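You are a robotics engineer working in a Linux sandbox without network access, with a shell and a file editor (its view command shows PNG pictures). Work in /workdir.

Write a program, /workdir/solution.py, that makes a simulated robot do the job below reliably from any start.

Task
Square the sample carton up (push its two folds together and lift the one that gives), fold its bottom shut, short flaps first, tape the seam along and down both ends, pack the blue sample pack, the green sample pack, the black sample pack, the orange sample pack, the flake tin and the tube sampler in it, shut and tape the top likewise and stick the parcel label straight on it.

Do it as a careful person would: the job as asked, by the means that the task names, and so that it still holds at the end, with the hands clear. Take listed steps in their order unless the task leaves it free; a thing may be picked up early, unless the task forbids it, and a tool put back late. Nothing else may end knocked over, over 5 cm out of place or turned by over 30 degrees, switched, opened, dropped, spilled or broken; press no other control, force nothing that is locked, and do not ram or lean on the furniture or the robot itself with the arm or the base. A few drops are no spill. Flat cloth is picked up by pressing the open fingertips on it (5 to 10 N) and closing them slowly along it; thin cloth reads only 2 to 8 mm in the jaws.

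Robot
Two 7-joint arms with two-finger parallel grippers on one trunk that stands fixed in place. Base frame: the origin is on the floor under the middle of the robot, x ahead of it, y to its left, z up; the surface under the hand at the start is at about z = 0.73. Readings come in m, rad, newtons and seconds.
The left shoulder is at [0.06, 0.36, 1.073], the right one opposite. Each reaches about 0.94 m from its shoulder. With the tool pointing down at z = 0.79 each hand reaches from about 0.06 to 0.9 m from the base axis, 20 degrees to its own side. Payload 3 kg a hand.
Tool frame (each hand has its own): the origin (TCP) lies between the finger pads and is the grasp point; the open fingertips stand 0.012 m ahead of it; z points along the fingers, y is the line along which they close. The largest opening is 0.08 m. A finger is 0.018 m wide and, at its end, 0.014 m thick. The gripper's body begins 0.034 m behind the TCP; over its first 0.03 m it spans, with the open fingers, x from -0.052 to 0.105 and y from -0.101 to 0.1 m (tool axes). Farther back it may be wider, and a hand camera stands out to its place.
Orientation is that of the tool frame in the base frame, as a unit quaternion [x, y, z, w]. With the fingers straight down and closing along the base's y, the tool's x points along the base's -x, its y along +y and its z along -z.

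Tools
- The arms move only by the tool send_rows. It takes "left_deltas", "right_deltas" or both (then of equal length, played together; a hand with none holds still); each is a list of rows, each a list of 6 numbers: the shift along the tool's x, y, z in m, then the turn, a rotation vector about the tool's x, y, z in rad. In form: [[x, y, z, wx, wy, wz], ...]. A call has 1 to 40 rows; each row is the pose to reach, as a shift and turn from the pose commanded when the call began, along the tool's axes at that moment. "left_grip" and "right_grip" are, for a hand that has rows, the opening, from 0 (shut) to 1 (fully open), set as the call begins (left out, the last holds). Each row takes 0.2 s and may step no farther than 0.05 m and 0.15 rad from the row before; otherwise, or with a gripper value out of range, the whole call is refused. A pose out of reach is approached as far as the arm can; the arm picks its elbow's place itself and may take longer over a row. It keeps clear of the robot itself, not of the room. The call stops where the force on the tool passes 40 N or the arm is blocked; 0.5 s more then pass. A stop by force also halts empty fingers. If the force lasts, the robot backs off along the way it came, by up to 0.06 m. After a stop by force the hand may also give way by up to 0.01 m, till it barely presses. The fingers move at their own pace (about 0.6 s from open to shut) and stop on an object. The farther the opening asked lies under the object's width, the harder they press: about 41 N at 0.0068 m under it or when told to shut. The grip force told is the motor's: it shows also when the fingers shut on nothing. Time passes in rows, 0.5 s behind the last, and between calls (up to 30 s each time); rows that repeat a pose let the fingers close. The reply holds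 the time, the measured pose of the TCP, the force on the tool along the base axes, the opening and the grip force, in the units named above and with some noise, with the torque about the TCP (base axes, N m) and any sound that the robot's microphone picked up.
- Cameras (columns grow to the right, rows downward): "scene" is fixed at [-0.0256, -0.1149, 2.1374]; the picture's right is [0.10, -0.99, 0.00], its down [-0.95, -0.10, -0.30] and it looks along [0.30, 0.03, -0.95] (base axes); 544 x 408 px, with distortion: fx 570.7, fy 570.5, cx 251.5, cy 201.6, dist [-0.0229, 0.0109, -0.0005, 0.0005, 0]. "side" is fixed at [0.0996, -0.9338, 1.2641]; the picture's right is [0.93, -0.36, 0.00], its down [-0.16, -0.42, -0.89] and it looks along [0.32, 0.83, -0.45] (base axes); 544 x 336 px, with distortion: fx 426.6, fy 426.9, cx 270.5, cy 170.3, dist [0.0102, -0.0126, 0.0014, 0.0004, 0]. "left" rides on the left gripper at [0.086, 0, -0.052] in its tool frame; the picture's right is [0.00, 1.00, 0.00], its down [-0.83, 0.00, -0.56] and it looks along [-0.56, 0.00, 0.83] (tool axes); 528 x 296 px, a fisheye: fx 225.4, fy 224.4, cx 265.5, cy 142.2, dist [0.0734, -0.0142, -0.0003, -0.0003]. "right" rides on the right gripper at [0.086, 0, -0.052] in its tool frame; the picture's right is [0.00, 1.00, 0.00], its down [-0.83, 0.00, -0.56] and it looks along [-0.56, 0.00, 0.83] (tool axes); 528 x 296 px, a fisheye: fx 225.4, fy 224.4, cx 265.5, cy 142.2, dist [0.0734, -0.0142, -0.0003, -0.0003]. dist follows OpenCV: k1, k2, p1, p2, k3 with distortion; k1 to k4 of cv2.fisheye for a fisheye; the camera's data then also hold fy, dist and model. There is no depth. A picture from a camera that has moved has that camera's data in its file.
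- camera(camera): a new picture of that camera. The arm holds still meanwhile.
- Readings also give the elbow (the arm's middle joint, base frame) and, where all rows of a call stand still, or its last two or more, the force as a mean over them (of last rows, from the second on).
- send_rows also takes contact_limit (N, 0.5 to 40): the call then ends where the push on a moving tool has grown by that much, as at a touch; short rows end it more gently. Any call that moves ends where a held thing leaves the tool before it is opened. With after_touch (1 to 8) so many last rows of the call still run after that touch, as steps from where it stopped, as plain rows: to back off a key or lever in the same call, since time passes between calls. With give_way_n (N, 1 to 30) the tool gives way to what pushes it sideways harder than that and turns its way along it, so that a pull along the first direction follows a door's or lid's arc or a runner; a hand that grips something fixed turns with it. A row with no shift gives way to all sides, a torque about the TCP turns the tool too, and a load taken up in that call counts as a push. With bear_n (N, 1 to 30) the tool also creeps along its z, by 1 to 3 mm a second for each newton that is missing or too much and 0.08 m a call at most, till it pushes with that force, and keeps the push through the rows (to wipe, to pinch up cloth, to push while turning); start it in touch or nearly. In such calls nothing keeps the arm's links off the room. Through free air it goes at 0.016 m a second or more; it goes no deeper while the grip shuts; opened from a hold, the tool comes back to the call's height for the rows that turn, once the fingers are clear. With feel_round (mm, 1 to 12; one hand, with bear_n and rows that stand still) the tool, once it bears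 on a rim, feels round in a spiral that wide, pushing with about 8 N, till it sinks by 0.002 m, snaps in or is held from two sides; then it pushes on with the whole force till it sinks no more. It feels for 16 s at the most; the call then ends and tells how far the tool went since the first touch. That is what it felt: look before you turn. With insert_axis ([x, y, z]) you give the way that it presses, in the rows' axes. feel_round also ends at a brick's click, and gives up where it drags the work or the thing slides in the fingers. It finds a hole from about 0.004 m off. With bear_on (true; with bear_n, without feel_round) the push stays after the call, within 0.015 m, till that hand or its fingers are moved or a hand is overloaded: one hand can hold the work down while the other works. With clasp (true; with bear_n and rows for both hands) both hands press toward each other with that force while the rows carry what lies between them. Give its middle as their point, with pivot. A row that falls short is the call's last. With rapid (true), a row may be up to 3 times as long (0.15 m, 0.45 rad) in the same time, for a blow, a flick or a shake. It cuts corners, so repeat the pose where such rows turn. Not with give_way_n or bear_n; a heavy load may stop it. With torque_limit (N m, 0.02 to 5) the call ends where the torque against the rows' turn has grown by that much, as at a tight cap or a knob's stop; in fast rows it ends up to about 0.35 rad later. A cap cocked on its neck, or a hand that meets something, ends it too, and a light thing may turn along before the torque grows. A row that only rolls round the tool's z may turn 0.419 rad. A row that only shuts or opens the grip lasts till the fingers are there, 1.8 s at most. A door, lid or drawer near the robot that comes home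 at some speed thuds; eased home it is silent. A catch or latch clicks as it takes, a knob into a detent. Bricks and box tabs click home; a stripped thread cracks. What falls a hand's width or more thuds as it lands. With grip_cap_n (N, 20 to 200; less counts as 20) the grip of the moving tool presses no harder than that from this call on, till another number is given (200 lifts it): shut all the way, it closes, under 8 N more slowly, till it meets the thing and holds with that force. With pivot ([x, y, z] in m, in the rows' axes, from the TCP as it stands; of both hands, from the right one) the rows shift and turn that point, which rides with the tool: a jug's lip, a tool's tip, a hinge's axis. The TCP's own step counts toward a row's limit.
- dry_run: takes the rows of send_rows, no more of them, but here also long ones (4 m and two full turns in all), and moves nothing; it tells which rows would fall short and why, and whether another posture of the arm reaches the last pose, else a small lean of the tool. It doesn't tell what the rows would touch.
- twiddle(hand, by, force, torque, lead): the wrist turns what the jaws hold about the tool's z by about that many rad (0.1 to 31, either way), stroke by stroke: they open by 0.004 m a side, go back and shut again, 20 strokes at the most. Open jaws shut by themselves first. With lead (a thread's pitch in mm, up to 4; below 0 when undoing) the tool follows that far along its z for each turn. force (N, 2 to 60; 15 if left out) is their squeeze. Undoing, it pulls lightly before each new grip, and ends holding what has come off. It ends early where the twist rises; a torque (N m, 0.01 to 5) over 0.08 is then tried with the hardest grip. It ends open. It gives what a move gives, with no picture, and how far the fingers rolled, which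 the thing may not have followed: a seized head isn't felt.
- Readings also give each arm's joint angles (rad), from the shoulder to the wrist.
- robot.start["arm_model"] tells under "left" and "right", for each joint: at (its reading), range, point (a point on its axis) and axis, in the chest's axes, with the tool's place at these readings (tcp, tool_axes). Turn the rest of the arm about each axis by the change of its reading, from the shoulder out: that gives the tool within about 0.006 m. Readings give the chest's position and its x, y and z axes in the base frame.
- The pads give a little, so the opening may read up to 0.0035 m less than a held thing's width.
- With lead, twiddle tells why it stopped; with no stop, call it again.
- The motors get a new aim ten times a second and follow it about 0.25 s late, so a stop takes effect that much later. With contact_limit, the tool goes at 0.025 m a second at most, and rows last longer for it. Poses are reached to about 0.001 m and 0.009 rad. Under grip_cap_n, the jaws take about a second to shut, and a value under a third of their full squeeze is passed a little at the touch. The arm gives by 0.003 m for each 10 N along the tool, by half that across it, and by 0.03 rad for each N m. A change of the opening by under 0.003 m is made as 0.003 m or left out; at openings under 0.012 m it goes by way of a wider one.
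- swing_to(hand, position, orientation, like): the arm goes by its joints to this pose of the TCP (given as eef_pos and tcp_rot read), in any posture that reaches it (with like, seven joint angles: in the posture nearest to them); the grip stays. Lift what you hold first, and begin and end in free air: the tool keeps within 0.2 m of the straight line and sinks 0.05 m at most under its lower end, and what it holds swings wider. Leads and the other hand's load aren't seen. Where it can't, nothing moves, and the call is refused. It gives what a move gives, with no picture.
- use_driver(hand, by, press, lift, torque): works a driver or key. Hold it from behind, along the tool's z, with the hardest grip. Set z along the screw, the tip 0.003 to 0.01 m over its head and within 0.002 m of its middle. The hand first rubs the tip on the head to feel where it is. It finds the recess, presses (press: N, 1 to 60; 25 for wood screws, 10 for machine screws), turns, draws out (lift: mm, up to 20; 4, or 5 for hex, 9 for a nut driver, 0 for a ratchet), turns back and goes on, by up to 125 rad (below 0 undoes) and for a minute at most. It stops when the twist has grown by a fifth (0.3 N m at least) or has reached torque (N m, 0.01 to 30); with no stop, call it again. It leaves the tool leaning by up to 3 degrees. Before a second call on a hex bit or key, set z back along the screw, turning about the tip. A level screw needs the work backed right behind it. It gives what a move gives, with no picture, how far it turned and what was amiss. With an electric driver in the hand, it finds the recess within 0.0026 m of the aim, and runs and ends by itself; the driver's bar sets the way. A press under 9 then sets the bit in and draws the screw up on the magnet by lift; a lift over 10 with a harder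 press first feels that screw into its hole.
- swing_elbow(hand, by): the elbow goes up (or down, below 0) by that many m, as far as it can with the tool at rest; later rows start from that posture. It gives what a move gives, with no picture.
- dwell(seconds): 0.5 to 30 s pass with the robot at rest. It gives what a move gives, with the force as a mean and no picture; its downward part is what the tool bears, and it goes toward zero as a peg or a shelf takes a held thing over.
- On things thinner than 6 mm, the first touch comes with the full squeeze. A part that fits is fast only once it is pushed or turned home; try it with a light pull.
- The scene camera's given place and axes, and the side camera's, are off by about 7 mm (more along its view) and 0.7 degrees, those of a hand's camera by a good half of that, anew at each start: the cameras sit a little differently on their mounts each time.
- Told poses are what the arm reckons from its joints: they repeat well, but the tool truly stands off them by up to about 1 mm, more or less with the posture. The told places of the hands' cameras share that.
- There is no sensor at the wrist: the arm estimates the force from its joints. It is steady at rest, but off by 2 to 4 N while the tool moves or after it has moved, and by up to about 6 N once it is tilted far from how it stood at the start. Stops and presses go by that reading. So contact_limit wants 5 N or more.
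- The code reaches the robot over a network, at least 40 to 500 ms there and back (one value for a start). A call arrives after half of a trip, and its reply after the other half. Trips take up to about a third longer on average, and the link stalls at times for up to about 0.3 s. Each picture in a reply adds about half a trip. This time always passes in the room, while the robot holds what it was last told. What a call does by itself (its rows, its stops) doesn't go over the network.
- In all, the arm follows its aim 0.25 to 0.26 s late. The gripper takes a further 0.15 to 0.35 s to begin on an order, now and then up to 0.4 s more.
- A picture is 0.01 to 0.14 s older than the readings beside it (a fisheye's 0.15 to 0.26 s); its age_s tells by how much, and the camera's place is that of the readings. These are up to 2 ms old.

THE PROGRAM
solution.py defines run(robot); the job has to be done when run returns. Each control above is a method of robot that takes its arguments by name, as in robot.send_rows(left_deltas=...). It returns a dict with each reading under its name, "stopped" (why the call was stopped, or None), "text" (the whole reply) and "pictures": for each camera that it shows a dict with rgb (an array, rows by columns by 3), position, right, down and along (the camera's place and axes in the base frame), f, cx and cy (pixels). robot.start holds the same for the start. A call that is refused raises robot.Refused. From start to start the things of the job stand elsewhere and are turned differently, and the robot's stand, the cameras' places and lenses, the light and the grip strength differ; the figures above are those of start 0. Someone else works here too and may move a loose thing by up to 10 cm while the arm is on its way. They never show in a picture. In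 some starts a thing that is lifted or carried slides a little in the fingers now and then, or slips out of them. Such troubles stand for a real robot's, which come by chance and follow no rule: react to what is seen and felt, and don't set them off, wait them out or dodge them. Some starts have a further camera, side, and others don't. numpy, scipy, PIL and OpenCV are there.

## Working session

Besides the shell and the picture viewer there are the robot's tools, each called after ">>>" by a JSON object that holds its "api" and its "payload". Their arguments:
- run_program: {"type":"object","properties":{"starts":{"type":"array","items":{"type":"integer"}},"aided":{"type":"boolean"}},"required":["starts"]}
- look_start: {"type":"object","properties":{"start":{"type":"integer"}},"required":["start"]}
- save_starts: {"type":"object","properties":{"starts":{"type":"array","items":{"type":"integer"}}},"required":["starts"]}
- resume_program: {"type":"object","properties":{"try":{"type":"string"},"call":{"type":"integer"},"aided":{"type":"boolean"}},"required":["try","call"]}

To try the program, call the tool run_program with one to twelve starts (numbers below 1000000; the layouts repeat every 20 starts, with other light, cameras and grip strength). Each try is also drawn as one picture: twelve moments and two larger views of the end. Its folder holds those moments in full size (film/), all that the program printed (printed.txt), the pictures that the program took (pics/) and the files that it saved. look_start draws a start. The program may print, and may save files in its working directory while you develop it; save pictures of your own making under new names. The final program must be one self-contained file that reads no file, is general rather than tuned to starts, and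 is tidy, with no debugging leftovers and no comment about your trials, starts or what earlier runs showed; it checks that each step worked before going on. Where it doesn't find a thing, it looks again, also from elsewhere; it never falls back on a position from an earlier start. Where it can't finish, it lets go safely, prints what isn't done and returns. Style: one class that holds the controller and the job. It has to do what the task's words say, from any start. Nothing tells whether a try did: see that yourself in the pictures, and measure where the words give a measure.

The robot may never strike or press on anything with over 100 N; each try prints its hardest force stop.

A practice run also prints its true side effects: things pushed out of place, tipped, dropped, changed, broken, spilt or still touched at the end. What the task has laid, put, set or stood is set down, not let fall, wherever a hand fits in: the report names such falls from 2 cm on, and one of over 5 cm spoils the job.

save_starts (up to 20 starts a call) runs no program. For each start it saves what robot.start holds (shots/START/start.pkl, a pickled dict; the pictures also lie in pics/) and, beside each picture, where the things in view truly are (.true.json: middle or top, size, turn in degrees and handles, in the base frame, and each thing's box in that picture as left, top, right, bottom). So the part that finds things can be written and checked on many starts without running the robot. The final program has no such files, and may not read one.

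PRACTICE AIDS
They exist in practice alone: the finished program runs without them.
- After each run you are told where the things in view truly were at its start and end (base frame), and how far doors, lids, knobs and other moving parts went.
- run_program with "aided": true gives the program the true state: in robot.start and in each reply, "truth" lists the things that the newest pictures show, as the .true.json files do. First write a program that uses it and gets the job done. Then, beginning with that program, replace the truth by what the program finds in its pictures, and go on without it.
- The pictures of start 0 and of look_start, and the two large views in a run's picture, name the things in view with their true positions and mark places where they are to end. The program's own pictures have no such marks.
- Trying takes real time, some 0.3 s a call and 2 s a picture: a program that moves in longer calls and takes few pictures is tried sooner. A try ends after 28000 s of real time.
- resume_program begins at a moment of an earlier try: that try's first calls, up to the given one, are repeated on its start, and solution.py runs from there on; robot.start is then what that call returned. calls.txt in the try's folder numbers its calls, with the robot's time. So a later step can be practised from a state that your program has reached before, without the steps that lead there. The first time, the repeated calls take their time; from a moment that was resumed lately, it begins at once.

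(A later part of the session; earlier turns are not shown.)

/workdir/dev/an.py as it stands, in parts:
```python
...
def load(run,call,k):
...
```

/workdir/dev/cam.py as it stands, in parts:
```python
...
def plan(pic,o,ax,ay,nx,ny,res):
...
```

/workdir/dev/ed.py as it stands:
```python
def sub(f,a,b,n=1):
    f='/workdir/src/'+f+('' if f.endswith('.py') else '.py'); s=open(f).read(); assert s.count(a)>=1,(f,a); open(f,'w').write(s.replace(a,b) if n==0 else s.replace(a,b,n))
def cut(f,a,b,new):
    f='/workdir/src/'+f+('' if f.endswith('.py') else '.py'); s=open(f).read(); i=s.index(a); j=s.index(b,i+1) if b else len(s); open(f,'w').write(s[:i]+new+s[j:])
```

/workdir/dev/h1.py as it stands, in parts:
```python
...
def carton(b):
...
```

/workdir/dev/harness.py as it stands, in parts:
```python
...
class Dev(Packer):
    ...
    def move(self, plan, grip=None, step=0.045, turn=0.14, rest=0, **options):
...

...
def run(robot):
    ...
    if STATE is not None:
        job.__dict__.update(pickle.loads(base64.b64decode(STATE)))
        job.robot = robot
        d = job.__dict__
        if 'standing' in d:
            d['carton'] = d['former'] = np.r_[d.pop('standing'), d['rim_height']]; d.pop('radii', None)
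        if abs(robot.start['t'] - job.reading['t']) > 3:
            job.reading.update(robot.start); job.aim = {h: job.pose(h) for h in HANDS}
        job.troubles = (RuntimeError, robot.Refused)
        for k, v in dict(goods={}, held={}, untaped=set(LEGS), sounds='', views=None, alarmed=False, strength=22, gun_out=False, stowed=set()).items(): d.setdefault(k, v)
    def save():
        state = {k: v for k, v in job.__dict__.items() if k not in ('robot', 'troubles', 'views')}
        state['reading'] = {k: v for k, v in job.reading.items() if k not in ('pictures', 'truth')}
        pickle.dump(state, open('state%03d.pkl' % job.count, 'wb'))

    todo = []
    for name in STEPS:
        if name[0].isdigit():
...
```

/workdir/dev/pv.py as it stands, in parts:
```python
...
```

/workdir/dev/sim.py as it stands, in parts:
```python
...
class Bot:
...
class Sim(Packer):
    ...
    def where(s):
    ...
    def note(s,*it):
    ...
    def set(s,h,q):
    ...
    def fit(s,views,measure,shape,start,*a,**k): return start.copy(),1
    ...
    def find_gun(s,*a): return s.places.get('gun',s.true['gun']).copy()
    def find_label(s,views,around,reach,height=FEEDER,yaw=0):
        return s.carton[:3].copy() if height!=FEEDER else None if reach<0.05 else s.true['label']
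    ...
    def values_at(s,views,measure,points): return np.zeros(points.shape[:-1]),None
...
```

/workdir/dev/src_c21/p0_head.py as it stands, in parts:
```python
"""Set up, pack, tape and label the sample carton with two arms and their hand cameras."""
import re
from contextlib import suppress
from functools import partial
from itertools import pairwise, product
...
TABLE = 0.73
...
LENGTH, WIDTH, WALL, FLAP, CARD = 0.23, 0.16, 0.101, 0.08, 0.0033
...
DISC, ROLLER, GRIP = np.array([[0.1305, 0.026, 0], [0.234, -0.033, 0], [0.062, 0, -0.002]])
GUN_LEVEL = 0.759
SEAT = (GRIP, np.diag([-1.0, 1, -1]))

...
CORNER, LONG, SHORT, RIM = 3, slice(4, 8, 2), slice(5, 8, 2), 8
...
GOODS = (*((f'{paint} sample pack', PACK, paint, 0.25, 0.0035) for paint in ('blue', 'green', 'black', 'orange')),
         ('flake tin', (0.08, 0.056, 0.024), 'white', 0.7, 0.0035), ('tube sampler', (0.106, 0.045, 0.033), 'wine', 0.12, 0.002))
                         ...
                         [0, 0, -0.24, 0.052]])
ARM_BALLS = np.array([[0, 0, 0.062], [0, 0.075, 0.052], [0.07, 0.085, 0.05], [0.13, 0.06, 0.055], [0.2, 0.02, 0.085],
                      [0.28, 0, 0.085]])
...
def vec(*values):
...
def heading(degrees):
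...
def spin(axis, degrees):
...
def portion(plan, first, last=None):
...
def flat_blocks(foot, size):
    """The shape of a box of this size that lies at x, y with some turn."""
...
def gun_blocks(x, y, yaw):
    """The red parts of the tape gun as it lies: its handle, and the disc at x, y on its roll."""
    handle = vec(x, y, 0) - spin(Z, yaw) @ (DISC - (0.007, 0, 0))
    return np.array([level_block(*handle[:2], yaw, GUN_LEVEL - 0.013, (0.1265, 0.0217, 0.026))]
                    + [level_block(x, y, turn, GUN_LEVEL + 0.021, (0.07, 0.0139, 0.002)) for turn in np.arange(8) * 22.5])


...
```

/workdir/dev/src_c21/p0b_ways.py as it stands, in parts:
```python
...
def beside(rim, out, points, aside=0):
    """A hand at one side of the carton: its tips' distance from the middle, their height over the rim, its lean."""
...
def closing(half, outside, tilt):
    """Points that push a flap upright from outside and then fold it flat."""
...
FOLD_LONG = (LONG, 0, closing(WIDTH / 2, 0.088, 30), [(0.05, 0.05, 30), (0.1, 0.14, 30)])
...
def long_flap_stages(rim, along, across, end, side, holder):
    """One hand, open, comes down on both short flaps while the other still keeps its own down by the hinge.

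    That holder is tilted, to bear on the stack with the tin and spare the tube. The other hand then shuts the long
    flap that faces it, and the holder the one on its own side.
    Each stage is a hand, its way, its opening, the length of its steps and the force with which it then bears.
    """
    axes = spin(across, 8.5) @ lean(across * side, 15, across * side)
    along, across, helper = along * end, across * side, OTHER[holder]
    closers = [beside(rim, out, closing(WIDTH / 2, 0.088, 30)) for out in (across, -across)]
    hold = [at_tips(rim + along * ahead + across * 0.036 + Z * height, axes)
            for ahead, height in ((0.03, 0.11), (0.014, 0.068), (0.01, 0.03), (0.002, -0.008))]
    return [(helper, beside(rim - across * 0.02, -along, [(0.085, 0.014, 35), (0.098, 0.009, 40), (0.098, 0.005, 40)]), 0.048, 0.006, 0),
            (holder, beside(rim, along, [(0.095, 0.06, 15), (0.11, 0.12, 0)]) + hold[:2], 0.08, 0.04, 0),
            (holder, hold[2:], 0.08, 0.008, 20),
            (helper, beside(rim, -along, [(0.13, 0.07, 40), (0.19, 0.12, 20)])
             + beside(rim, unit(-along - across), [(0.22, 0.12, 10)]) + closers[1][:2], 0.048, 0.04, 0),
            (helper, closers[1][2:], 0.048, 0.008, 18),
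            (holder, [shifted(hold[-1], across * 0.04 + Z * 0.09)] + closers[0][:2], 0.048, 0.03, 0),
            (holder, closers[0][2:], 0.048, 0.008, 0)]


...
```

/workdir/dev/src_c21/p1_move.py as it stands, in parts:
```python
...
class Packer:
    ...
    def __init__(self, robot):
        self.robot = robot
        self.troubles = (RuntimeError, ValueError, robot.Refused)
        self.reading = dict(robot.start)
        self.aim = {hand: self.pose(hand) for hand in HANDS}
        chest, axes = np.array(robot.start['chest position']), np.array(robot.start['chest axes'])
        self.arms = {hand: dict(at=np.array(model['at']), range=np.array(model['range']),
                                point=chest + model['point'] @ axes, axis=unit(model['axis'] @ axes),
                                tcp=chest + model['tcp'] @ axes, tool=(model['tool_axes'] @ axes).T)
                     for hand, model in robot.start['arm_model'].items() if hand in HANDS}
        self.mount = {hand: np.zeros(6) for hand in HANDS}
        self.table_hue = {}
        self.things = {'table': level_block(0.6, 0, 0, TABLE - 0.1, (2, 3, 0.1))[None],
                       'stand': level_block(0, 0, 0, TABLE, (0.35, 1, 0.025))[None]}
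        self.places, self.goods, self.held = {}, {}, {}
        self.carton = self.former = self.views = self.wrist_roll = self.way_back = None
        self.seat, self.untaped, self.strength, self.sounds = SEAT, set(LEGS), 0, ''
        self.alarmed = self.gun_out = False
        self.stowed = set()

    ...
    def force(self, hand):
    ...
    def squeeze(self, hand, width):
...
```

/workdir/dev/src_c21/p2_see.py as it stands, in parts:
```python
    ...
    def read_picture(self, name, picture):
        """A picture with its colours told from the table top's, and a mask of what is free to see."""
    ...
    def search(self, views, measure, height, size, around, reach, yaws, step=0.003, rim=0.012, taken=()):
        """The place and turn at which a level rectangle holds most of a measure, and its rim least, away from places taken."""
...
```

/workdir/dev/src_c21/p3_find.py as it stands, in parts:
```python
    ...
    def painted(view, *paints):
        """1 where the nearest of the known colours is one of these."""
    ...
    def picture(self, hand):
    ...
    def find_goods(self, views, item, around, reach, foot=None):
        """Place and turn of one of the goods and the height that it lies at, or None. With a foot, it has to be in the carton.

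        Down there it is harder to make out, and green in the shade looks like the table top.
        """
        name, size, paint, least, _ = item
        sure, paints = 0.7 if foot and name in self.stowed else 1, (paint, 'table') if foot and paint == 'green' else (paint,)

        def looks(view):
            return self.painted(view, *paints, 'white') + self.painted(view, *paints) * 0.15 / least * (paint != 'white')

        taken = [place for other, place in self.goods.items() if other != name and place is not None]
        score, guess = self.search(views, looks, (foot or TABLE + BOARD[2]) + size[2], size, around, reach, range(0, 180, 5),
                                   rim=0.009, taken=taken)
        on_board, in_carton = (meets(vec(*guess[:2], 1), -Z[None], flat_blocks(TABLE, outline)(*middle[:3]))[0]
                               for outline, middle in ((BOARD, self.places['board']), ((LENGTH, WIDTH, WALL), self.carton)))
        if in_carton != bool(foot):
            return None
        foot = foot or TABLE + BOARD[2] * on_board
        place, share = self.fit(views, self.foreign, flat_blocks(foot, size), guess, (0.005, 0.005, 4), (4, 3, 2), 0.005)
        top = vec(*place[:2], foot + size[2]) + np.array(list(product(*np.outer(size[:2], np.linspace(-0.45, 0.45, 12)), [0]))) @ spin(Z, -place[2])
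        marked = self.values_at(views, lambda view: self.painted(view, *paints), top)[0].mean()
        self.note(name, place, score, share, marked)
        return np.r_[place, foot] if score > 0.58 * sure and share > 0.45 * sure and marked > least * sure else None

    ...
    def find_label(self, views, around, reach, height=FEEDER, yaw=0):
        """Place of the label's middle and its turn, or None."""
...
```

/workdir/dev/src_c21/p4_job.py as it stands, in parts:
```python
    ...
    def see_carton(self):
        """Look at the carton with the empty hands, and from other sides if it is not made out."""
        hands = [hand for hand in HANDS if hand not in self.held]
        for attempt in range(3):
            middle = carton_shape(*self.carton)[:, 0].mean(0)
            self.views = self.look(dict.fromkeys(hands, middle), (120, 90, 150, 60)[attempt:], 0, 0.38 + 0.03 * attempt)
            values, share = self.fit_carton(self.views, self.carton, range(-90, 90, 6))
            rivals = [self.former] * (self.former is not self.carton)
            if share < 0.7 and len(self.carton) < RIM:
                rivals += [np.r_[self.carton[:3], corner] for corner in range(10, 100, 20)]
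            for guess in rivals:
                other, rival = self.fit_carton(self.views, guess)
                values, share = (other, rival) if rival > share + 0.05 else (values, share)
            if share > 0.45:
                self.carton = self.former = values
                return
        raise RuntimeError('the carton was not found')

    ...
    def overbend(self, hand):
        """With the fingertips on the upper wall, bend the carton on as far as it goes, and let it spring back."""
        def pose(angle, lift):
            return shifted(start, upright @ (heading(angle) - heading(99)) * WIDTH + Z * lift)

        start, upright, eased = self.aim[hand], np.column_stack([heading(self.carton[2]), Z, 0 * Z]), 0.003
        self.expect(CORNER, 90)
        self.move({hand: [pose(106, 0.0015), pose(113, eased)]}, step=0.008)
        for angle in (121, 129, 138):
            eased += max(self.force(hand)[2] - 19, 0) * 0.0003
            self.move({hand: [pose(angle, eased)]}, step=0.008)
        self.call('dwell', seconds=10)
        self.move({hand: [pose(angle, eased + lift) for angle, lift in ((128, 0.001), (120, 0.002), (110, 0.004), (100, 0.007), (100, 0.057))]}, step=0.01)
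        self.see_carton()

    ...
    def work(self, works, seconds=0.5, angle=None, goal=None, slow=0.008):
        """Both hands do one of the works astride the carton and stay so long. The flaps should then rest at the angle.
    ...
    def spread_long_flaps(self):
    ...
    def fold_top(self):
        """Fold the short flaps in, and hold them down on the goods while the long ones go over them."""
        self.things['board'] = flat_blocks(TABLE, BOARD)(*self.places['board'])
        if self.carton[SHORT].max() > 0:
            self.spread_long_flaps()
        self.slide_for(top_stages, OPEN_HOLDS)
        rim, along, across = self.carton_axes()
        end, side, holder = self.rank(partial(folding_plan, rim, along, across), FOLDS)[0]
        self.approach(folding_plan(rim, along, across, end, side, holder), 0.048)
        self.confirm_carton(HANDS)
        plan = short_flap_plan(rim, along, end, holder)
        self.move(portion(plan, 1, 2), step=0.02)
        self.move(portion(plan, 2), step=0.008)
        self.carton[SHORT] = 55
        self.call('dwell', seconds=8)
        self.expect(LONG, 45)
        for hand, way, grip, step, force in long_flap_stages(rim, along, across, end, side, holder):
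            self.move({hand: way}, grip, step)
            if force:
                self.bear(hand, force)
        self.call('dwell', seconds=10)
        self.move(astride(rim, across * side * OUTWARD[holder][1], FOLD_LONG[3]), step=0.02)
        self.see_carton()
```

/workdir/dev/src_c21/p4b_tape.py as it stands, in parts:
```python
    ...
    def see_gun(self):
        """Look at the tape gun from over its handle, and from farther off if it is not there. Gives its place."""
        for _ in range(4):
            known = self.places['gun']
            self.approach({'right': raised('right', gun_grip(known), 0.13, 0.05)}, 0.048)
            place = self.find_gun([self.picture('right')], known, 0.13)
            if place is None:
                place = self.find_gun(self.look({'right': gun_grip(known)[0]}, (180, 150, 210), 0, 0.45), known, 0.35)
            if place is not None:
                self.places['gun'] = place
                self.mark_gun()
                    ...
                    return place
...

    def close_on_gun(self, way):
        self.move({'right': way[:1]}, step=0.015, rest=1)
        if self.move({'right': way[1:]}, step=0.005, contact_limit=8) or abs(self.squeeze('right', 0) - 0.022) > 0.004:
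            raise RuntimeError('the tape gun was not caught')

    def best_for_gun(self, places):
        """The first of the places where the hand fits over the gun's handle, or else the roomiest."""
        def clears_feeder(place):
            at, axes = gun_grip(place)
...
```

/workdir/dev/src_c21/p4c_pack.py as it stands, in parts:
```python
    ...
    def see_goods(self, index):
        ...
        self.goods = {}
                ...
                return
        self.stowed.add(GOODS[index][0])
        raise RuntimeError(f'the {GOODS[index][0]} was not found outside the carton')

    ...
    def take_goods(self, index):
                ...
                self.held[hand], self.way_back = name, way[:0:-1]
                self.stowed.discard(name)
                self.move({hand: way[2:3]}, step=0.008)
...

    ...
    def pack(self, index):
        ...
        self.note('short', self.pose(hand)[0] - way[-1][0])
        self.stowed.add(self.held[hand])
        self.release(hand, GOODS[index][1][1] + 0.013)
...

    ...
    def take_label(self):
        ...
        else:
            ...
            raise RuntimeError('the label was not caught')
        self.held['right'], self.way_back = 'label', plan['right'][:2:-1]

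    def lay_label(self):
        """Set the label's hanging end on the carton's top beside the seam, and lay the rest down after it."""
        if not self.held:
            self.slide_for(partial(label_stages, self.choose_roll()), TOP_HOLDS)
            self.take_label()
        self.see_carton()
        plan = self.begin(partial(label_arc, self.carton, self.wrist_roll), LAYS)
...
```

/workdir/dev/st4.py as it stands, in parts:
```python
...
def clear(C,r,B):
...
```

```bash
cd /workdir && for s in 117 113 102 115 118 108; do echo $s; grep -h "overbend<square_up" runs/084_start$s/log.txt | grep -v "glide\|picture" | cut -c1-110 | head -9; done; grep -h -A1 "overbend<square_up" runs/084_start117/log.txt | grep "T " | head -12 | cut -c1-150; grep "^carton" runs/084_start117/log.txt | head -14
```

```text
117
#35 66s overbend<square_up  l p[0.5976 0.0546 0.9095] F[-8.6 -1.6 26.8] o0.0638 
#36 67s overbend<square_up  l p[0.5905 0.0755 0.9043] F[-13.7   4.9  34.5] o0.0638 
#37 68s overbend<square_up  l p[0.5902 0.0814 0.9039] F[-1.9 -1.5  5.9] o0.0638 stopped in row 3 (left hand): 
#61 119s overbend<square_up  l p[0.6119 0.0262 0.9099] F[-9.1  0.5 26.5] o0.0638 
#62 120s overbend<square_up  l p[0.6049 0.0466 0.9049] F[-16.2   1.6  33. ] o0.0638 
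#63 122s overbend<square_up  l p[0.6062 0.0489 0.9069] F[-2.2 -1.3  6.9] o0.0638 stopped in row 2 (left hand):
#89 175s overbend<square_up  l p[ 0.6253 -0.0011  0.9095] F[-6.6  0.1 24.3] o0.0638 
#90 176s overbend<square_up  l p[0.6178 0.0189 0.9049] F[-13.3   2.5  33.4] o0.0638 
#91 177s overbend<square_up  l p[0.6192 0.02   0.9065] F[-1.3  0.2  5.6] o0.0640 stopped in row 2 (left hand):
113
#65 142s overbend<square_up  l p[0.5104 0.1241 0.9029] F[-3.8  0.7 13.5] o0.0644 
#66 144s overbend<square_up  l p[0.5132 0.1429 0.8882] F[ 1.2 -0.5  4.1] o0.0639 
#67 145s overbend<square_up  l p[0.516  0.161  0.8749] F[-0.3 -0.5  3.4] o0.0639 
#68 147s overbend<square_up  l p[0.5187 0.1791 0.8629] F[-2.8  1.3 15. ] o0.0644 
#69 158s overbend<square_up  l p[0.5196 0.1794 0.863 ] F[ 0.3  0.4 15.4] o0.0644 
#70 162s overbend<square_up  l p[0.5035 0.0878 0.9634] F[ 1.9 -1.6 -1.1] o0.0639 
102
#56 106s overbend<square_up  l p[ 0.3496 -0.0019  0.8942] F[-2.9 -1.3 -0.5] o0.0640 
#57 107s overbend<square_up  l p[0.3492 0.0178 0.8844] F[-2.   1.6  2.5] o0.0640 
#58 108s overbend<square_up  l p[0.3497 0.0361 0.871 ] F[ 0.2 -0.7  0.7] o0.0640 
#59 110s overbend<square_up  l p[0.3499 0.0532 0.8636] F[-6.8 -1.  30.5] o0.0640 
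#60 120s overbend<square_up  l p[0.3514 0.0534 0.8638] F[-2.7 -1.3 29.2] o0.0640 
#61 124s overbend<square_up  l p[ 0.3492 -0.0359  0.9609] F[-1.2  1.3 -3.5] o0.0640 
115
#35 71s overbend<square_up  l p[0.5078 0.1022 0.8973] F[-0.2  1.5  6.3] o0.0639 
#36 73s overbend<square_up  l p[0.5109 0.1221 0.8869] F[0.5 1.2 3.8] o0.0641 
#37 74s overbend<square_up  l p[0.5133 0.1402 0.8732] F[1.6 0.2 3.7] o0.0639 
#38 76s overbend<square_up  l p[0.5158 0.1575 0.8642] F[-4.6 -0.1 24.5] o0.0641 
#39 86s overbend<square_up  l p[0.5177 0.1574 0.8641] F[ 0.4 -1.1 23.2] o0.0641 
#40 91s overbend<square_up  l p[0.5019 0.068  0.9634] F[1.6 0.6 1.4] o0.0641 
118
#35 57s overbend<square_up  l p[0.5661 0.109  0.9099] F[-11.3  -0.8  33.9] o0.0642 
#36 58s overbend<square_up  l p[0.5665 0.1315 0.9049] F[-11.2   5.8  33.1] o0.0642 
#37 60s overbend<square_up  l p[0.5672 0.1475 0.883 ] F[0.9 0.7 5.4] o0.0638 
#38 61s overbend<square_up  l p[0.5668 0.1657 0.8648] F[ 2.3 -2.6  3.3] o0.0640 
#39 72s overbend<square_up  
#40 75s overbend<square_up  l p[0.5654 0.0747 0.9717] F[ 2.2 -1.9 -0.6] o0.0640 
108
#35 84s overbend<square_up  l p[0.4726 0.0047 0.9084] F[-9.8  0.8 30.1] o0.0640 
#36 86s overbend<square_up  l p[0.4744 0.0274 0.9009] F[ 0.6  2.  16.6] o0.0640 
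#37 87s overbend<square_up  l p[0.4715 0.0438 0.8766] F[ 1.4 -0.3  3.3] o0.0639 
#38 89s overbend<square_up  l p[0.4709 0.0627 0.8627] F[-1.6  0.9 11.2] o0.0640 
#39 100s overbend<square_up  l p[0.4714 0.0629 0.8625] F[-0.2  1.1  9.8] o0.0640 
#40 105s overbend<square_up  l p[ 0.4736 -0.0294  0.9659] F[ 0.4 -1.5  0.5] o0.0640 
      T lw=98 rw=98 c=[0.612,0.016,0.732],-71.0,0
      T lw=107 rw=107 c=[0.612,0.015,0.732],-71.0,0
      T lw=108 rw=108 c=[0.613,0.015,0.732],-71.0,0 in=[0.571,0.001,0.813]
      T lw=98 rw=98
      T lw=106 rw=106
      T lw=104 rw=104 in=[0.584,-0.026,0.813]
      T lw=98 rw=98
      T lw=106 rw=106
      T lw=104 rw=104
      T lw=117 rw=117 in=[0.618,-0.107,0.814]
      T lw=126 rw=126 in=[0.618,-0.108,0.813]
      T lw=133 rw=133 c=[0.66,-0.092,0.732],-69.0,0
carton [  0.6124   0.046  288.8045   2.0002] 0.747
carton [  0.5985   0.0463 288.5903   1.9994] 0.908
carton [  0.5985   0.0463 288.5889   1.9994] 0.908
carton [  0.5986   0.0465 288.6752   1.9997] 0.639
carton [  0.5991   0.0473 289.1016   1.9995] 0.819
carton [  0.6115   0.0168 289.5498  68.2033] 0.332 [  0.6274  -0.0628 200.4767  90.693 ] 0.274
carton [  0.6133   0.0186 289.3186  48.4156] 0.866
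carton [  0.6133   0.0187 289.3041  48.3346] 0.877
carton [  0.6133   0.0187 289.3129  48.3878] 0.864
carton [  0.6133   0.0186 289.331   48.4378] 0.85
carton [  0.6133   0.0185 289.3499  48.5301] 0.847
carton [  0.6115   0.0168 289.5498  68.2033] 0.332 [  0.6663  -0.0504 311.7913  99.2628] 0.158
carton [  0.6134   0.0191 289.4406  47.9022] 0.833
carton [  0.6247  -0.0119 290.0871  67.3493] 0.359 [  0.6181  -0.0294 200.2369  91.3016] 0.248
```

```bash
cd /workdir && cat > /tmp/e1.py <<'EOF'
exec(open('/workdir/dev/ed.py').read())
sub('p0_head', "[0, 0.075, 0.052]", "[0, 0.075, 0.055]")
sub('p0b_ways', "closers = [beside(rim, out, closing(WIDTH / 2, 0.088, 30)) for out in (across, -across)]",
    "closers = [beside(rim, out, closing(WIDTH / 2, 0.088, tilt)) for out, tilt in ((across, 30), (-across, 38))]")
sub('p4_job', """            if share < 0.7 and len(self.carton) < RIM:
""", """            if len(self.former) > RIM:
                rivals += [np.where(flap, self.former, self.carton) for flap in np.diag(np.abs(self.former - self.carton) > 45)[4:] if flap.any()]
            if share < 0.7 and len(self.carton) < RIM:
""")
sub('p4_job', """        if self.carton[SHORT].max() > 0:
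            self.spread_long_flaps()
""", """        if self.carton[LONG].max() > 25:
            return self.work([FOLD_LONG], 10, 45, slow=0.00035)
        if self.carton[SHORT].max() > 0:
            self.spread_long_flaps()
""")
sub('p4c_pack', """        self.squeeze('right', 0)
        self.move(portion(plan, 4), step=0.008)
        if self.find_label([self.picture('right')], place, 0.03) is not None:
            raise RuntimeError('the label was not caught')
        self.held['right'], self.way_back = 'label', plan['right'][:2:-1]
""", """        self.held['right'], self.way_back = 'label', plan['right'][:2:-1]
        with suppress(RuntimeError):
            self.squeeze('right', 0)
        self.move(portion(plan, 4), 0, 0.008)
        if self.find_label([self.picture('right')], place, 0.03) is not None:
            self.held.clear()
            raise RuntimeError('the label was not caught')
""")
sub('p0_head', "import re\n", "import re\nfrom collections import Counter\n")
sub('p1_move', "self.stowed = set()", "self.stowed = Counter()")
sub('p3_find', "0.7 if foot and name in self.stowed else 1,", "0.7 ** min(self.stowed[name], 2) if foot else 1,")
sub('p4c_pack', "self.stowed.add(GOODS[index][0])", "self.stowed[GOODS[index][0]] += 1")
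sub('p4c_pack', "self.stowed.discard(name)", "del self.stowed[name]")
sub('p4c_pack', "self.stowed.add(self.held[hand])", "self.stowed[self.held[hand]] += 1")
sub('p4_job', """        for angle in (121, 129, 138):
            eased += max(self.force(hand)[2] - 19, 0) * 0.0003""", """        for angle in (117, 121, 125, 129, 138):
            eased += max(self.force(hand)[2] - 23, 0) * 0.0003""")
sub('p6_run', "for _ in range(4):", "for _ in range(6):")
EOF
python3 /tmp/e1.py && sed -i 's/stowed=set()/stowed=Counter()/; s/        job.troubles = (RuntimeError, robot.Refused)/        job.troubles = (RuntimeError, ValueError, robot.Refused); d["stowed"] = Counter(d.get("stowed", ()))/' dev/harness.py && cat /tmp/c.py | head -40; ls runs | grep start44; python3 - <<'EOF'
import pickle
for n in (169,171):
    s=pickle.load(open('/workdir/runs/084_start118/shot%03d.pkl'%n,'rb'))
    print([t for t in s['truth'] if 'gun' in t['name']])
EOF
```

```text
import sys,glob; sys.argv=['x']
exec(open('/workdir/dev/sim.py').read())
def cases(step):
    for d in sorted(glob.glob('/workdir/runs/08[134]*')):
        log=open(d+'/log.txt').read(); m=re.search(r'==== %d .*?==== end %d .*? call (\d+)'%(step,step),log,re.S)
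        if not m: continue
        ns=re.findall(r'#(\d+) \d+s picture<confirm_carton<over_stack (\w+)',m[0])
        if not ns: continue
        n,hand=ns[-1]; s=Packer(Bot(0)); s.__dict__.update(pickle.load(open(d+'/state%03d.pkl'%int(m[1]),'rb')))
        shot=pickle.load(open(d+'/shot%03d.pkl'%int(n),'rb')); s.reading[hand+'_opening']=shot['opening'][hand]; s.reading[hand+'_grip_force']=0
        yield d[-12:],s,shot,hand
if __name__=='__main__':
  for d,s,shot,hand in cases(12):
    v=s.read_picture(hand,shot['pic']); foot,al,ac=axes_at(s.carton,0)
    def at(pts): 
        p=s.project(v,np.array(pts)); return np.r_[np.median(s.sample(v['hue'],p),0),np.median(s.sample(v['light'],p))].round(2)
    pack=[foot+al*(0.045+a)+ac*b+Z*0.053 for a in (-0.018,-0.012,0.012,0.018) for b in np.linspace(-0.04,0.04,9)]
    f1=[foot+al*0.1+ac*b+Z*0.007 for b in np.linspace(-0.05,0.05,9)]
    f2=[foot+al*a+ac*b+Z*0.007 for b in (-0.07,0.07) for a in np.linspace(-0.05,0.08,9)]
    print(d,at(pack),at(f1),at(f2))
080_start44
081_start44
083_start44
[{'name': 'red tape gun', 'centre': [0.574, -0.305, 0.757], 'size': [0.307, 0.125, 0.058], 'yaw': 40.0, 'tilt': 176, 'foot_top_z': [0.717, 0.798], 'handles': [[0.491, -0.352, 0.751]]}]
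[{'name': 'red tape gun', 'centre': [0.574, -0.305, 0.757], 'size': [0.307, 0.125, 0.058], 'yaw': 40.0, 'tilt': 176, 'foot_top_z': [0.717, 0.798], 'handles': [[0.491, -0.352, 0.751]]}]
```

```bash
cd /workdir && cat > /tmp/e2.py <<'EOF'
exec(open('/workdir/dev/ed.py').read())
sub('p0_head', "GUN_LEVEL = 0.759\n", "GUN_LEVEL, HANDLE = 0.759, (0.1265, 0.0217, 0.026)\n")
sub('p0_head', "GUN_LEVEL - 0.013, (0.1265, 0.0217, 0.026))", "GUN_LEVEL - 0.013, HANDLE)")
sub('p3_find', "    def find_label(", '''    def find_upturned_gun(self, views, around, reach):
        """Place of the middle of the gun's handle and the turn toward its nose if it lies on its disc, else None."""
        guess = self.search(views, self.red, GUN_LEVEL + 0.005, HANDLE, around, reach, range(0, 180, 4))[1]
        place, share = self.fit(views, self.red, flat_blocks(TABLE + 0.008, HANDLE), guess, (0.008, 0.008, 4), (5, 3, 2), 0.005)
        ring = DISC + [heading(angle) * 0.043 for angle in range(0, 360, 15)]
        rolls = [vec(*place[:2], GUN_LEVEL + 0.02) + ring * (1, side, 1) @ spin(Z, -place[2] - turn) for side in (-1, 1) for turn in (0, 180)]
        tape = self.values_at(views, lambda view: self.painted(view, 'orange'), np.array(rolls))[0].mean(1)
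        self.note('upturned', place, share, tape)
        return place + Z * 180 * tape.argmax() if share > 0.5 and tape.argmax() < 2 and tape.max() > 0.3 else None

    def find_label(''')
EOF
python3 /tmp/e2.py; sed -n 1,60p dev/sim.py | cut -c1-220; grep -l "gun was not found" runs/0[78]*/printed.txt
```

```text
# offline kinematic stand-in: python3 dev/sim.py [-v] [-s a-b] layout...   (layouts >= 100 are random)
import sys,pickle,os,time
os.environ['OMP_NUM_THREADS']=os.environ['OPENBLAS_NUM_THREADS']='1'
exec(compile(''.join(open('/workdir/src/'+f).read() for f in sorted(os.listdir('/workdir/src')) if f.endswith('.py')),'src','exec'))
np.set_printoptions(precision=3,suppress=True,linewidth=220)
NAMES=['g0','g1','g2']+['h%d'%i for i in range(len(HAND_BALLS)-3)]+['a%d'%i for i in range(len(ARM_BALLS))]+['upper','elbow']
L=pickle.load(open('/workdir/dev/L.pkl','rb'))
def layout(k):
    if k<100: return L[k%20]['carton'].copy(),{n:v.copy() for n,v in L[k%20]['places'].items()}
    r=np.random.default_rng(k); u=r.uniform
    x,y=u(0.38,0.65),u(-0.05,0.12); b=vec(x+u(-0.01,0.01),y+u(0.245,0.265),u(-4,4))
    grip=vec(max(x+u(-0.09,0.02),0.305),y+u(-0.39,-0.355),0); gy=u(-10,10); disc=grip+spin(Z,gy)@(DISC-(0.044,0,0))
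    c=vec(x+u(-0.02,0.04),y,-90+u(-13,15),2)
    if k%10==4: c=vec(x+0.08,y-0.12,-180+u(-5,5),2)
    return c,dict(board=b,gun=vec(*disc[:2],gy),label=vec(x+u(0,0.05),min(y+u(-0.535,-0.505),grip[1]-0.13),u(-7,5)),leaflet=vec(b[0]+u(0.21,0.245),y+u(-0.05,0.11),u(-10,12)))
class Refused(Exception): pass
class Bot:
    Refused=Refused
    def __init__(s,k): s.start=pickle.load(open(f'/workdir/shots/{k%20}/start.pkl','rb'))
class Sim(Packer):
    verbose=False
    def setup(s,k):
        s.true_carton,s.true=layout(k); s.q={h:s.joints(h) for h in HANDS}; s.cmd={h:s.pose(h) for h in HANDS}; s.worst={}; s.events=[]; s.secs=0
        b=s.true['board']; R=spin(Z,wrap(b[2],180))
        s.true_goods={n[0]:np.r_[(vec(*b[:2],0)+R@(dx,dy,0))[:2],yaw+wrap(b[2],180),TABLE+BOARD[2]] for n,(dx,dy,yaw) in zip(GOODS,((-0.131,-0.052,90),(-0.043,-0.052,90),(0.045,-0.052,90),(0.133,-0.052,90),(-0.08,0.07,0)
    def where(s):
        f,n=sys._getframe(1),[]
        while f and f.f_code.co_name not in('attempt','main'):
            if f.f_code.co_name not in('move','shift','<listcomp>','call','check','where','note','rank','<lambda>','<dictcomp>','set'): n.append(f.f_code.co_name)
            f=f.f_back
        return '<'.join(n[:3])
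    def note(s,*it):
        if it[0]=='rank' and s.where().split('<')[0]!='best' and it[2][0]<0.25: s.events.append('rank %.2f %s'%(it[2][0],s.where()))
        if it[0]=='pitch': s.events.append('pitch %.0f %.0f'%it[1:])
        if it[0]=='places': s.events.append('%s %s %.2f'%('place' if it[3]>0.35 else 'LOW place',it[2],it[3])) if it[3]<0.63 else 0
        if it[0]=='TROUBLE': s.events.append('TROUBLE %s'%it[2])
        if s.verbose: print('    ',*it)
    def check(s):
        b={h:s.balls(h,s.q[h][None])[0] for h in HANDS}
        g=np.linalg.norm(b['left'][:,None]-b['right'][None],axis=2)-s.radii('right')-s.radii('left')[:,None]; i,j=np.unravel_index(g.argmin(),g.shape)
        found=[('arms',g.min(),NAMES[i]+'-'+NAMES[j])]
        for h in HANDS:
            lo,hi=s.arms[h]['range'].T; sl=np.minimum(s.q[h]-lo,hi-s.q[h]); sl[[0,1,2,4,5,6]]=1; found.append(('joint',sl.min()/10,h[0]+str(sl.argmin()+1)))
            things=s.things
            for n,bl in things.items():
                s.things={n:bl}; g=s.clearance(b[h])-s.radii(h); s.things=things
                if n=='table' or (n=='gun' and h=='right' and 'gun' in s.where()): g=g[6:]*0+1 if n=='gun' else np.r_[1,1,1,g[3:]]
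                found.append(('thing',g.min(),h[0]+NAMES[g.argmin()]+'-'+n))
        found.append(('thing',(np.linalg.norm((b['right'][:3]-SHOULDERS['right'])[:,:2],axis=1)-SHOULDER_GIRTH-s.radii('right')[:3]).min(),'own shoulder'))
        for kind,v,t in found:
            if v<s.worst.get(kind,(9,))[0]: s.worst[kind]=(v,t,s.where())
    def set(s,h,q):
        s.q[h]=q; at,R,_,_=s.forward(h,q[None])
        s.reading.update({h+'_joint angles':q,h+'_eef_pos':at[0],h+'_tcp_rot':Rotation.from_matrix(R[0]).as_quat()})
    def ik(s,h,p,a,q):
        lo,hi=s.arms[h]['range'].T
        for _ in range(25):
            at,R,pts,lines=s.forward(h,q[None]); e=np.r_[p-at[0],0.3*rotvec(a@R[0].T)]
            if np.linalg.norm(e)<2e-4: break
            J=np.c_[np.cross(lines[0],at[0]-pts[0]),0.3*lines[0]].T
runs/080_start45/printed.txt
runs/083_start44/printed.txt
runs/084_start118/printed.txt
```

```bash
cd /workdir && cat > /tmp/f.py <<'EOF'
import sys,glob; sys.argv=['x']
exec(open('/workdir/dev/sim.py').read())
class P(Packer):
    def note(s,*a): print('   ',*a)
def load(d,n,st=None):
    shot=pickle.load(open(f'/workdir/runs/{d}/shot%03d.pkl'%int(n),'rb')); s=P(Bot(0)); s.mount=shot['mount']; s.table_hue=shot['hue']
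    h=shot['name']; s.reading[h+'_opening']=shot['opening'][h]; s.reading[h+'_grip_force']=0
    return s,s.read_picture(h,shot['pic']),shot
if __name__=='__main__':
  for d in ('084_start118','083_start44','080_start45','084_start102','084_start108'):
    log=open(f'/workdir/runs/{d}/log.txt').read()
    ns=re.findall(r'#(\d+) \d+s picture<look<see_gun',log)[:2]+re.findall(r'#(\d+) \d+s picture<see_gun',log)[-1:]
    for n in ns:
        s,v,shot=load(d,n); t=[t for t in shot['truth'] or [] if 'gun' in t['name']]
        print(d,n,[(x['handles'],x['yaw'],x['tilt']) for x in t])
        eye=v['position']; print('  ->',s.find_upturned_gun([v],eye+X*0.15,0.35))
EOF
python3 /tmp/f.py
```

```text
084_start118 171 [([[0.491, -0.352, 0.751]], 40.0, 176)]
    upturned [ 0.492 -0.347 37.523] 0.8405797101449275 [0.362 0.    0.039 0.   ]
  -> [ 0.492 -0.347 37.523]
084_start118 175 [([[0.491, -0.352, 0.751]], 40.0, 176)]
    upturned [ 0.492 -0.347 37.53 ] 0.8405797101449275 [0.361 0.    0.049 0.   ]
  -> [ 0.492 -0.347 37.53 ]
084_start118 796 [([[0.491, -0.351, 0.751]], 40.0, 176)]
    upturned [ 0.509 -0.322 49.667] 0.11320754716981132 [0.097 0.    0.154 0.   ]
  -> None
083_start44 185 [([[0.351, -0.441, 0.751]], 52.0, 176)]
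    upturned [ 0.342 -0.427 50.477] 0.391304347826087 [0.014 0.    0.001 0.   ]
  -> None
083_start44 189 [([[0.351, -0.441, 0.751]], 52.0, 176)]
    upturned [ 0.343 -0.426 50.482] 0.38571428571428573 [0.012 0.    0.    0.   ]
  -> None
083_start44 356 [([[0.351, -0.441, 0.751]], 52.0, 176)]
    upturned [ 0.362 -0.428 49.495] 0.6458333333333334 [0.259 0.    0.013 0.   ]
  -> None
080_start45 252 []
    upturned [ 0.234 -0.235 37.127] 0.9558823529411765 [0.384 0.    0.    0.   ]
  -> [ 0.234 -0.235 37.127]
080_start45 256 []
    upturned [ 0.234 -0.236 37.72 ] 0.9264705882352942 [0.349 0.    0.    0.   ]
  -> [ 0.234 -0.236 37.72 ]
080_start45 308 [([[0.285, -0.273, 0.751]], 38.0, 176)]
    upturned [ 0.422 -0.213 43.192] 0.22058823529411764 [0.    0.082 0.    0.163]
  -> None
084_start102 498 [([[0.332, -0.346, 0.759]], 3.0, 0)]
    upturned [ 0.355 -0.345  3.419] 0.75 [0.259 0.    0.37  0.   ]
  -> None
084_start108 400 [([[0.311, -0.343, 0.759]], -11.0, 0)]
    upturned [  0.336  -0.352 168.821] 0.7446808510638298 [0.    0.302 0.    0.408]
  -> None
```

```bash
cd /workdir && python3 dev/pv.py a 1.0 083_start44:185 083_start44:356 080_start45:252 080_start45:250
```

```text
Traceback (most recent call last):
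  File "/workdir/dev/pv.py", line 5, in <module>
    p=a.split(':'); s=pickle.load(open('/workdir/runs/%s/shot%03d.pkl'%(p[0],int(p[1])),'rb')); im=s['pic']['rgb'][...,::-1]
                                  ~~~~^^^^^^^^^^^^^^^^^^^^^^^^^^^^^^^^^^^^^^^^^^^^^^^^^^^^^^^
FileNotFoundError: [Errno 2] No such file or directory: '/workdir/runs/080_start45/shot250.pkl'
```

View /workdir/v/a.png

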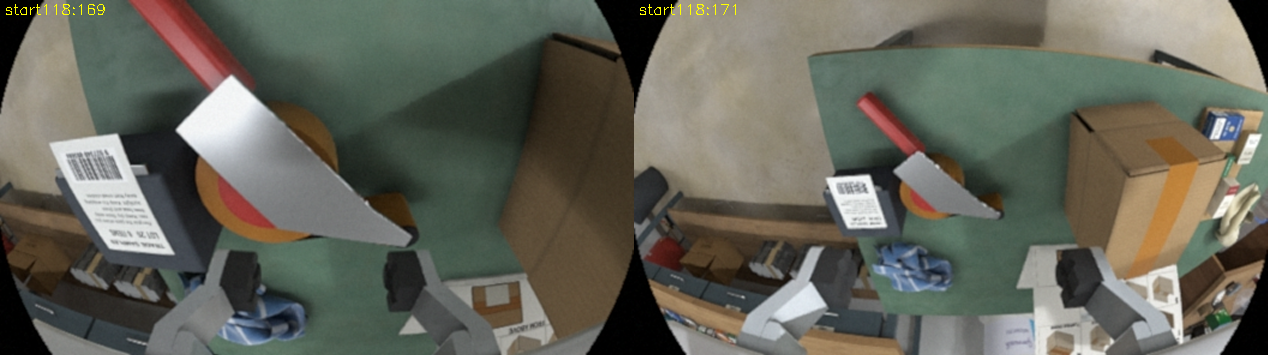

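```bash
cd /workdir && python3 dev/pv.py a 1.0 083_start44:185 083_start44:356 080_start45:252 080_start45:256; for d in 083_start44 080_start45; do grep -B2 -A1 "held thing left" runs/$d/log.txt | grep "^#" | cut -c1-200 | head -4; done; grep -h "held thing left" runs/0[78]*/log.txt | grep "^#" | cut -c1-100
```

```text
#175 448s glide<park<stand_back  l p[0.421  0.5011 1.0899] F[-0.2  0.8 -0.7] o0.0244 
#176 451s glide<approach<put_gun_back  r p[ 0.4312 -0.3413  1.1076] F[-0.9 -0.3 -4.2] o0.0220 g23 M[0.04 0.22 0.03] 
#177 455s put_gun_back<tape_seam  r p[ 0.431  -0.341   0.8596] F[ 0.  -2.1  0.5] o0.0000 g17 M[-0.3   0.01  0.02] heard: thud / stopped in row 14 (right hand): the held thing left the tool; the comman
#178 457s back_off<back_off  l p[0.4206 0.5086 1.1655] F[-0.9  2.3 -1.4] o0.0395 
#345 756s take_gun<tape_seam  r p[ 0.4555 -0.4145  0.8069] F[-1.  -1.1  1.3] o0.0000 stopped in row 
#346 757s back_off<back_off  l p[0.4187 0.4998 1.1117] F[-1.1 -0.7 -0.8] o0.0800 stopped in row 2 (r
#170 389s put_gun_back<tape_seam  r p[ 0.4231 -0.2702  0.9421] F[ 1.4 -0.2  0.2] o0.0000 heard: thud
#322 667s take_goods<pack  l p[0.5115 0.2813 0.9493] F[-0.5 -2.4  1.5] o0.0520 heard: thud / stopped
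#236 527s put_gun_back<tape_seam  r p[ 0.3678 -0.3599  1.0027] F[ 1.  -2.5  0.8] o0.0000 g28 M[-0.32
#557 1331s put_gun_back<back_off<back_off  r p[ 0.4313 -0.3389  0.8675] F[-0.2 -0.5  0.2] o0.0000 g1
#323 714s glide<approach<over_stack  l p[0.5989 0.1722 0.9826] F[0.9 0.2 0.3] o0.0521 heard: thud / 
#275 608s glide<approach<over_stack  l p[0.4915 0.2028 0.9835] F[ 0.7  1.2 -1.1] o0.0522 heard: thud
#302 637s glide<approach<over_stack  l p[0.4477 0.0744 0.9824] F[ 1.8  1.1 -1.8] o0.0522 heard: thud
#380 781s take_goods<pack  l p[0.3104 0.3147 0.8667] F[ 0.3  1.  -1.8] o0.0521 stopped in row 4 (lef
#403 817s squeeze<grip_gently<take_goods  l p[0.3063 0.3126 0.764 ] F[-1.4  0.7  2.3] o0.0555 stoppe
#111 278s take_gun<tape_seam  r p[ 0.4592 -0.302   1.1083] F[ 2.3 -1.8 -2. ] o0.0000 g24 M[-0.05  0.
#343 793s glide<approach<over_stack  l p[0.4408 0.1812 0.9837] F[-0.1 -0.5  0.4] o0.0519 heard: thud
#260 656s take_gun<tape_seam  r p[ 0.4309 -0.3431  0.8061] F[-0.3 -1.3  0.3] o0.0000 g17 M[-0.17  0.
#289 720s take_gun<tape_seam  r p[ 0.4324 -0.3407  0.9292] F[-0.6 -0.8 -0.8] o0.0000 g18 M[-0.11  0.
#123 266s take_gun<tape_seam  r p[ 0.4173 -0.2546  0.8992] F[ 1.6 -0.9  2. ] o0.0000 g16 M[-0.09  0.
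#164 341s take_gun<tape_seam  r p[ 0.4194 -0.2547  1.0507] F[-0.7  1.3  1.2] o0.0000 g16 M[0.14 0.01
#177 455s put_gun_back<tape_seam  r p[ 0.431  -0.341   0.8596] F[ 0.  -2.1  0.5] o0.0000 g17 M[-0.3 
#322 633s squeeze<grip_gently<take_goods  l p[0.3459 0.4236 0.7639] F[ 0.1 -0.9 -0.5] o0.0551 stoppe
#267 585s squeeze<grip_gently<take_goods  l p[0.3576 0.3087 0.7639] F[-1.1 -1.1  0.2] o0.0549 stoppe
#298 606s squeeze<grip_gently<take_goods  l p[0.4034 0.3841 0.7652] F[-0.7 -0.9  0.3] o0.0554 stoppe
#373 834s take_goods<pack  l p[0.3654 0.3174 0.878 ] F[ 0.3  0.2 -1.2] o0.0520 stopped in row 4 (lef
#514 1221s take_gun<tape_seam  r p[ 0.4484 -0.2556  0.913 ] F[ 0.5  0.6 -1.2] o0.0000 g26 M[0.05 0.0
#534 1258s take_gun<put_gun_back<back_off  r p[ 0.4471 -0.2582  0.8062] F[ 1.9 -1.2 -1. ] o0.0000 g2
#369 729s squeeze<grip_gently<take_goods  l p[0.3483 0.3692 0.7644] F[-0.6  1.   1.1] o0.0555 stoppe
#164 344s glide<approach<put_gun_back  r p[ 0.5718 -0.2495  1.1073] F[ 0.4  1.4 -0.6] o0.0000 g26 M[
```

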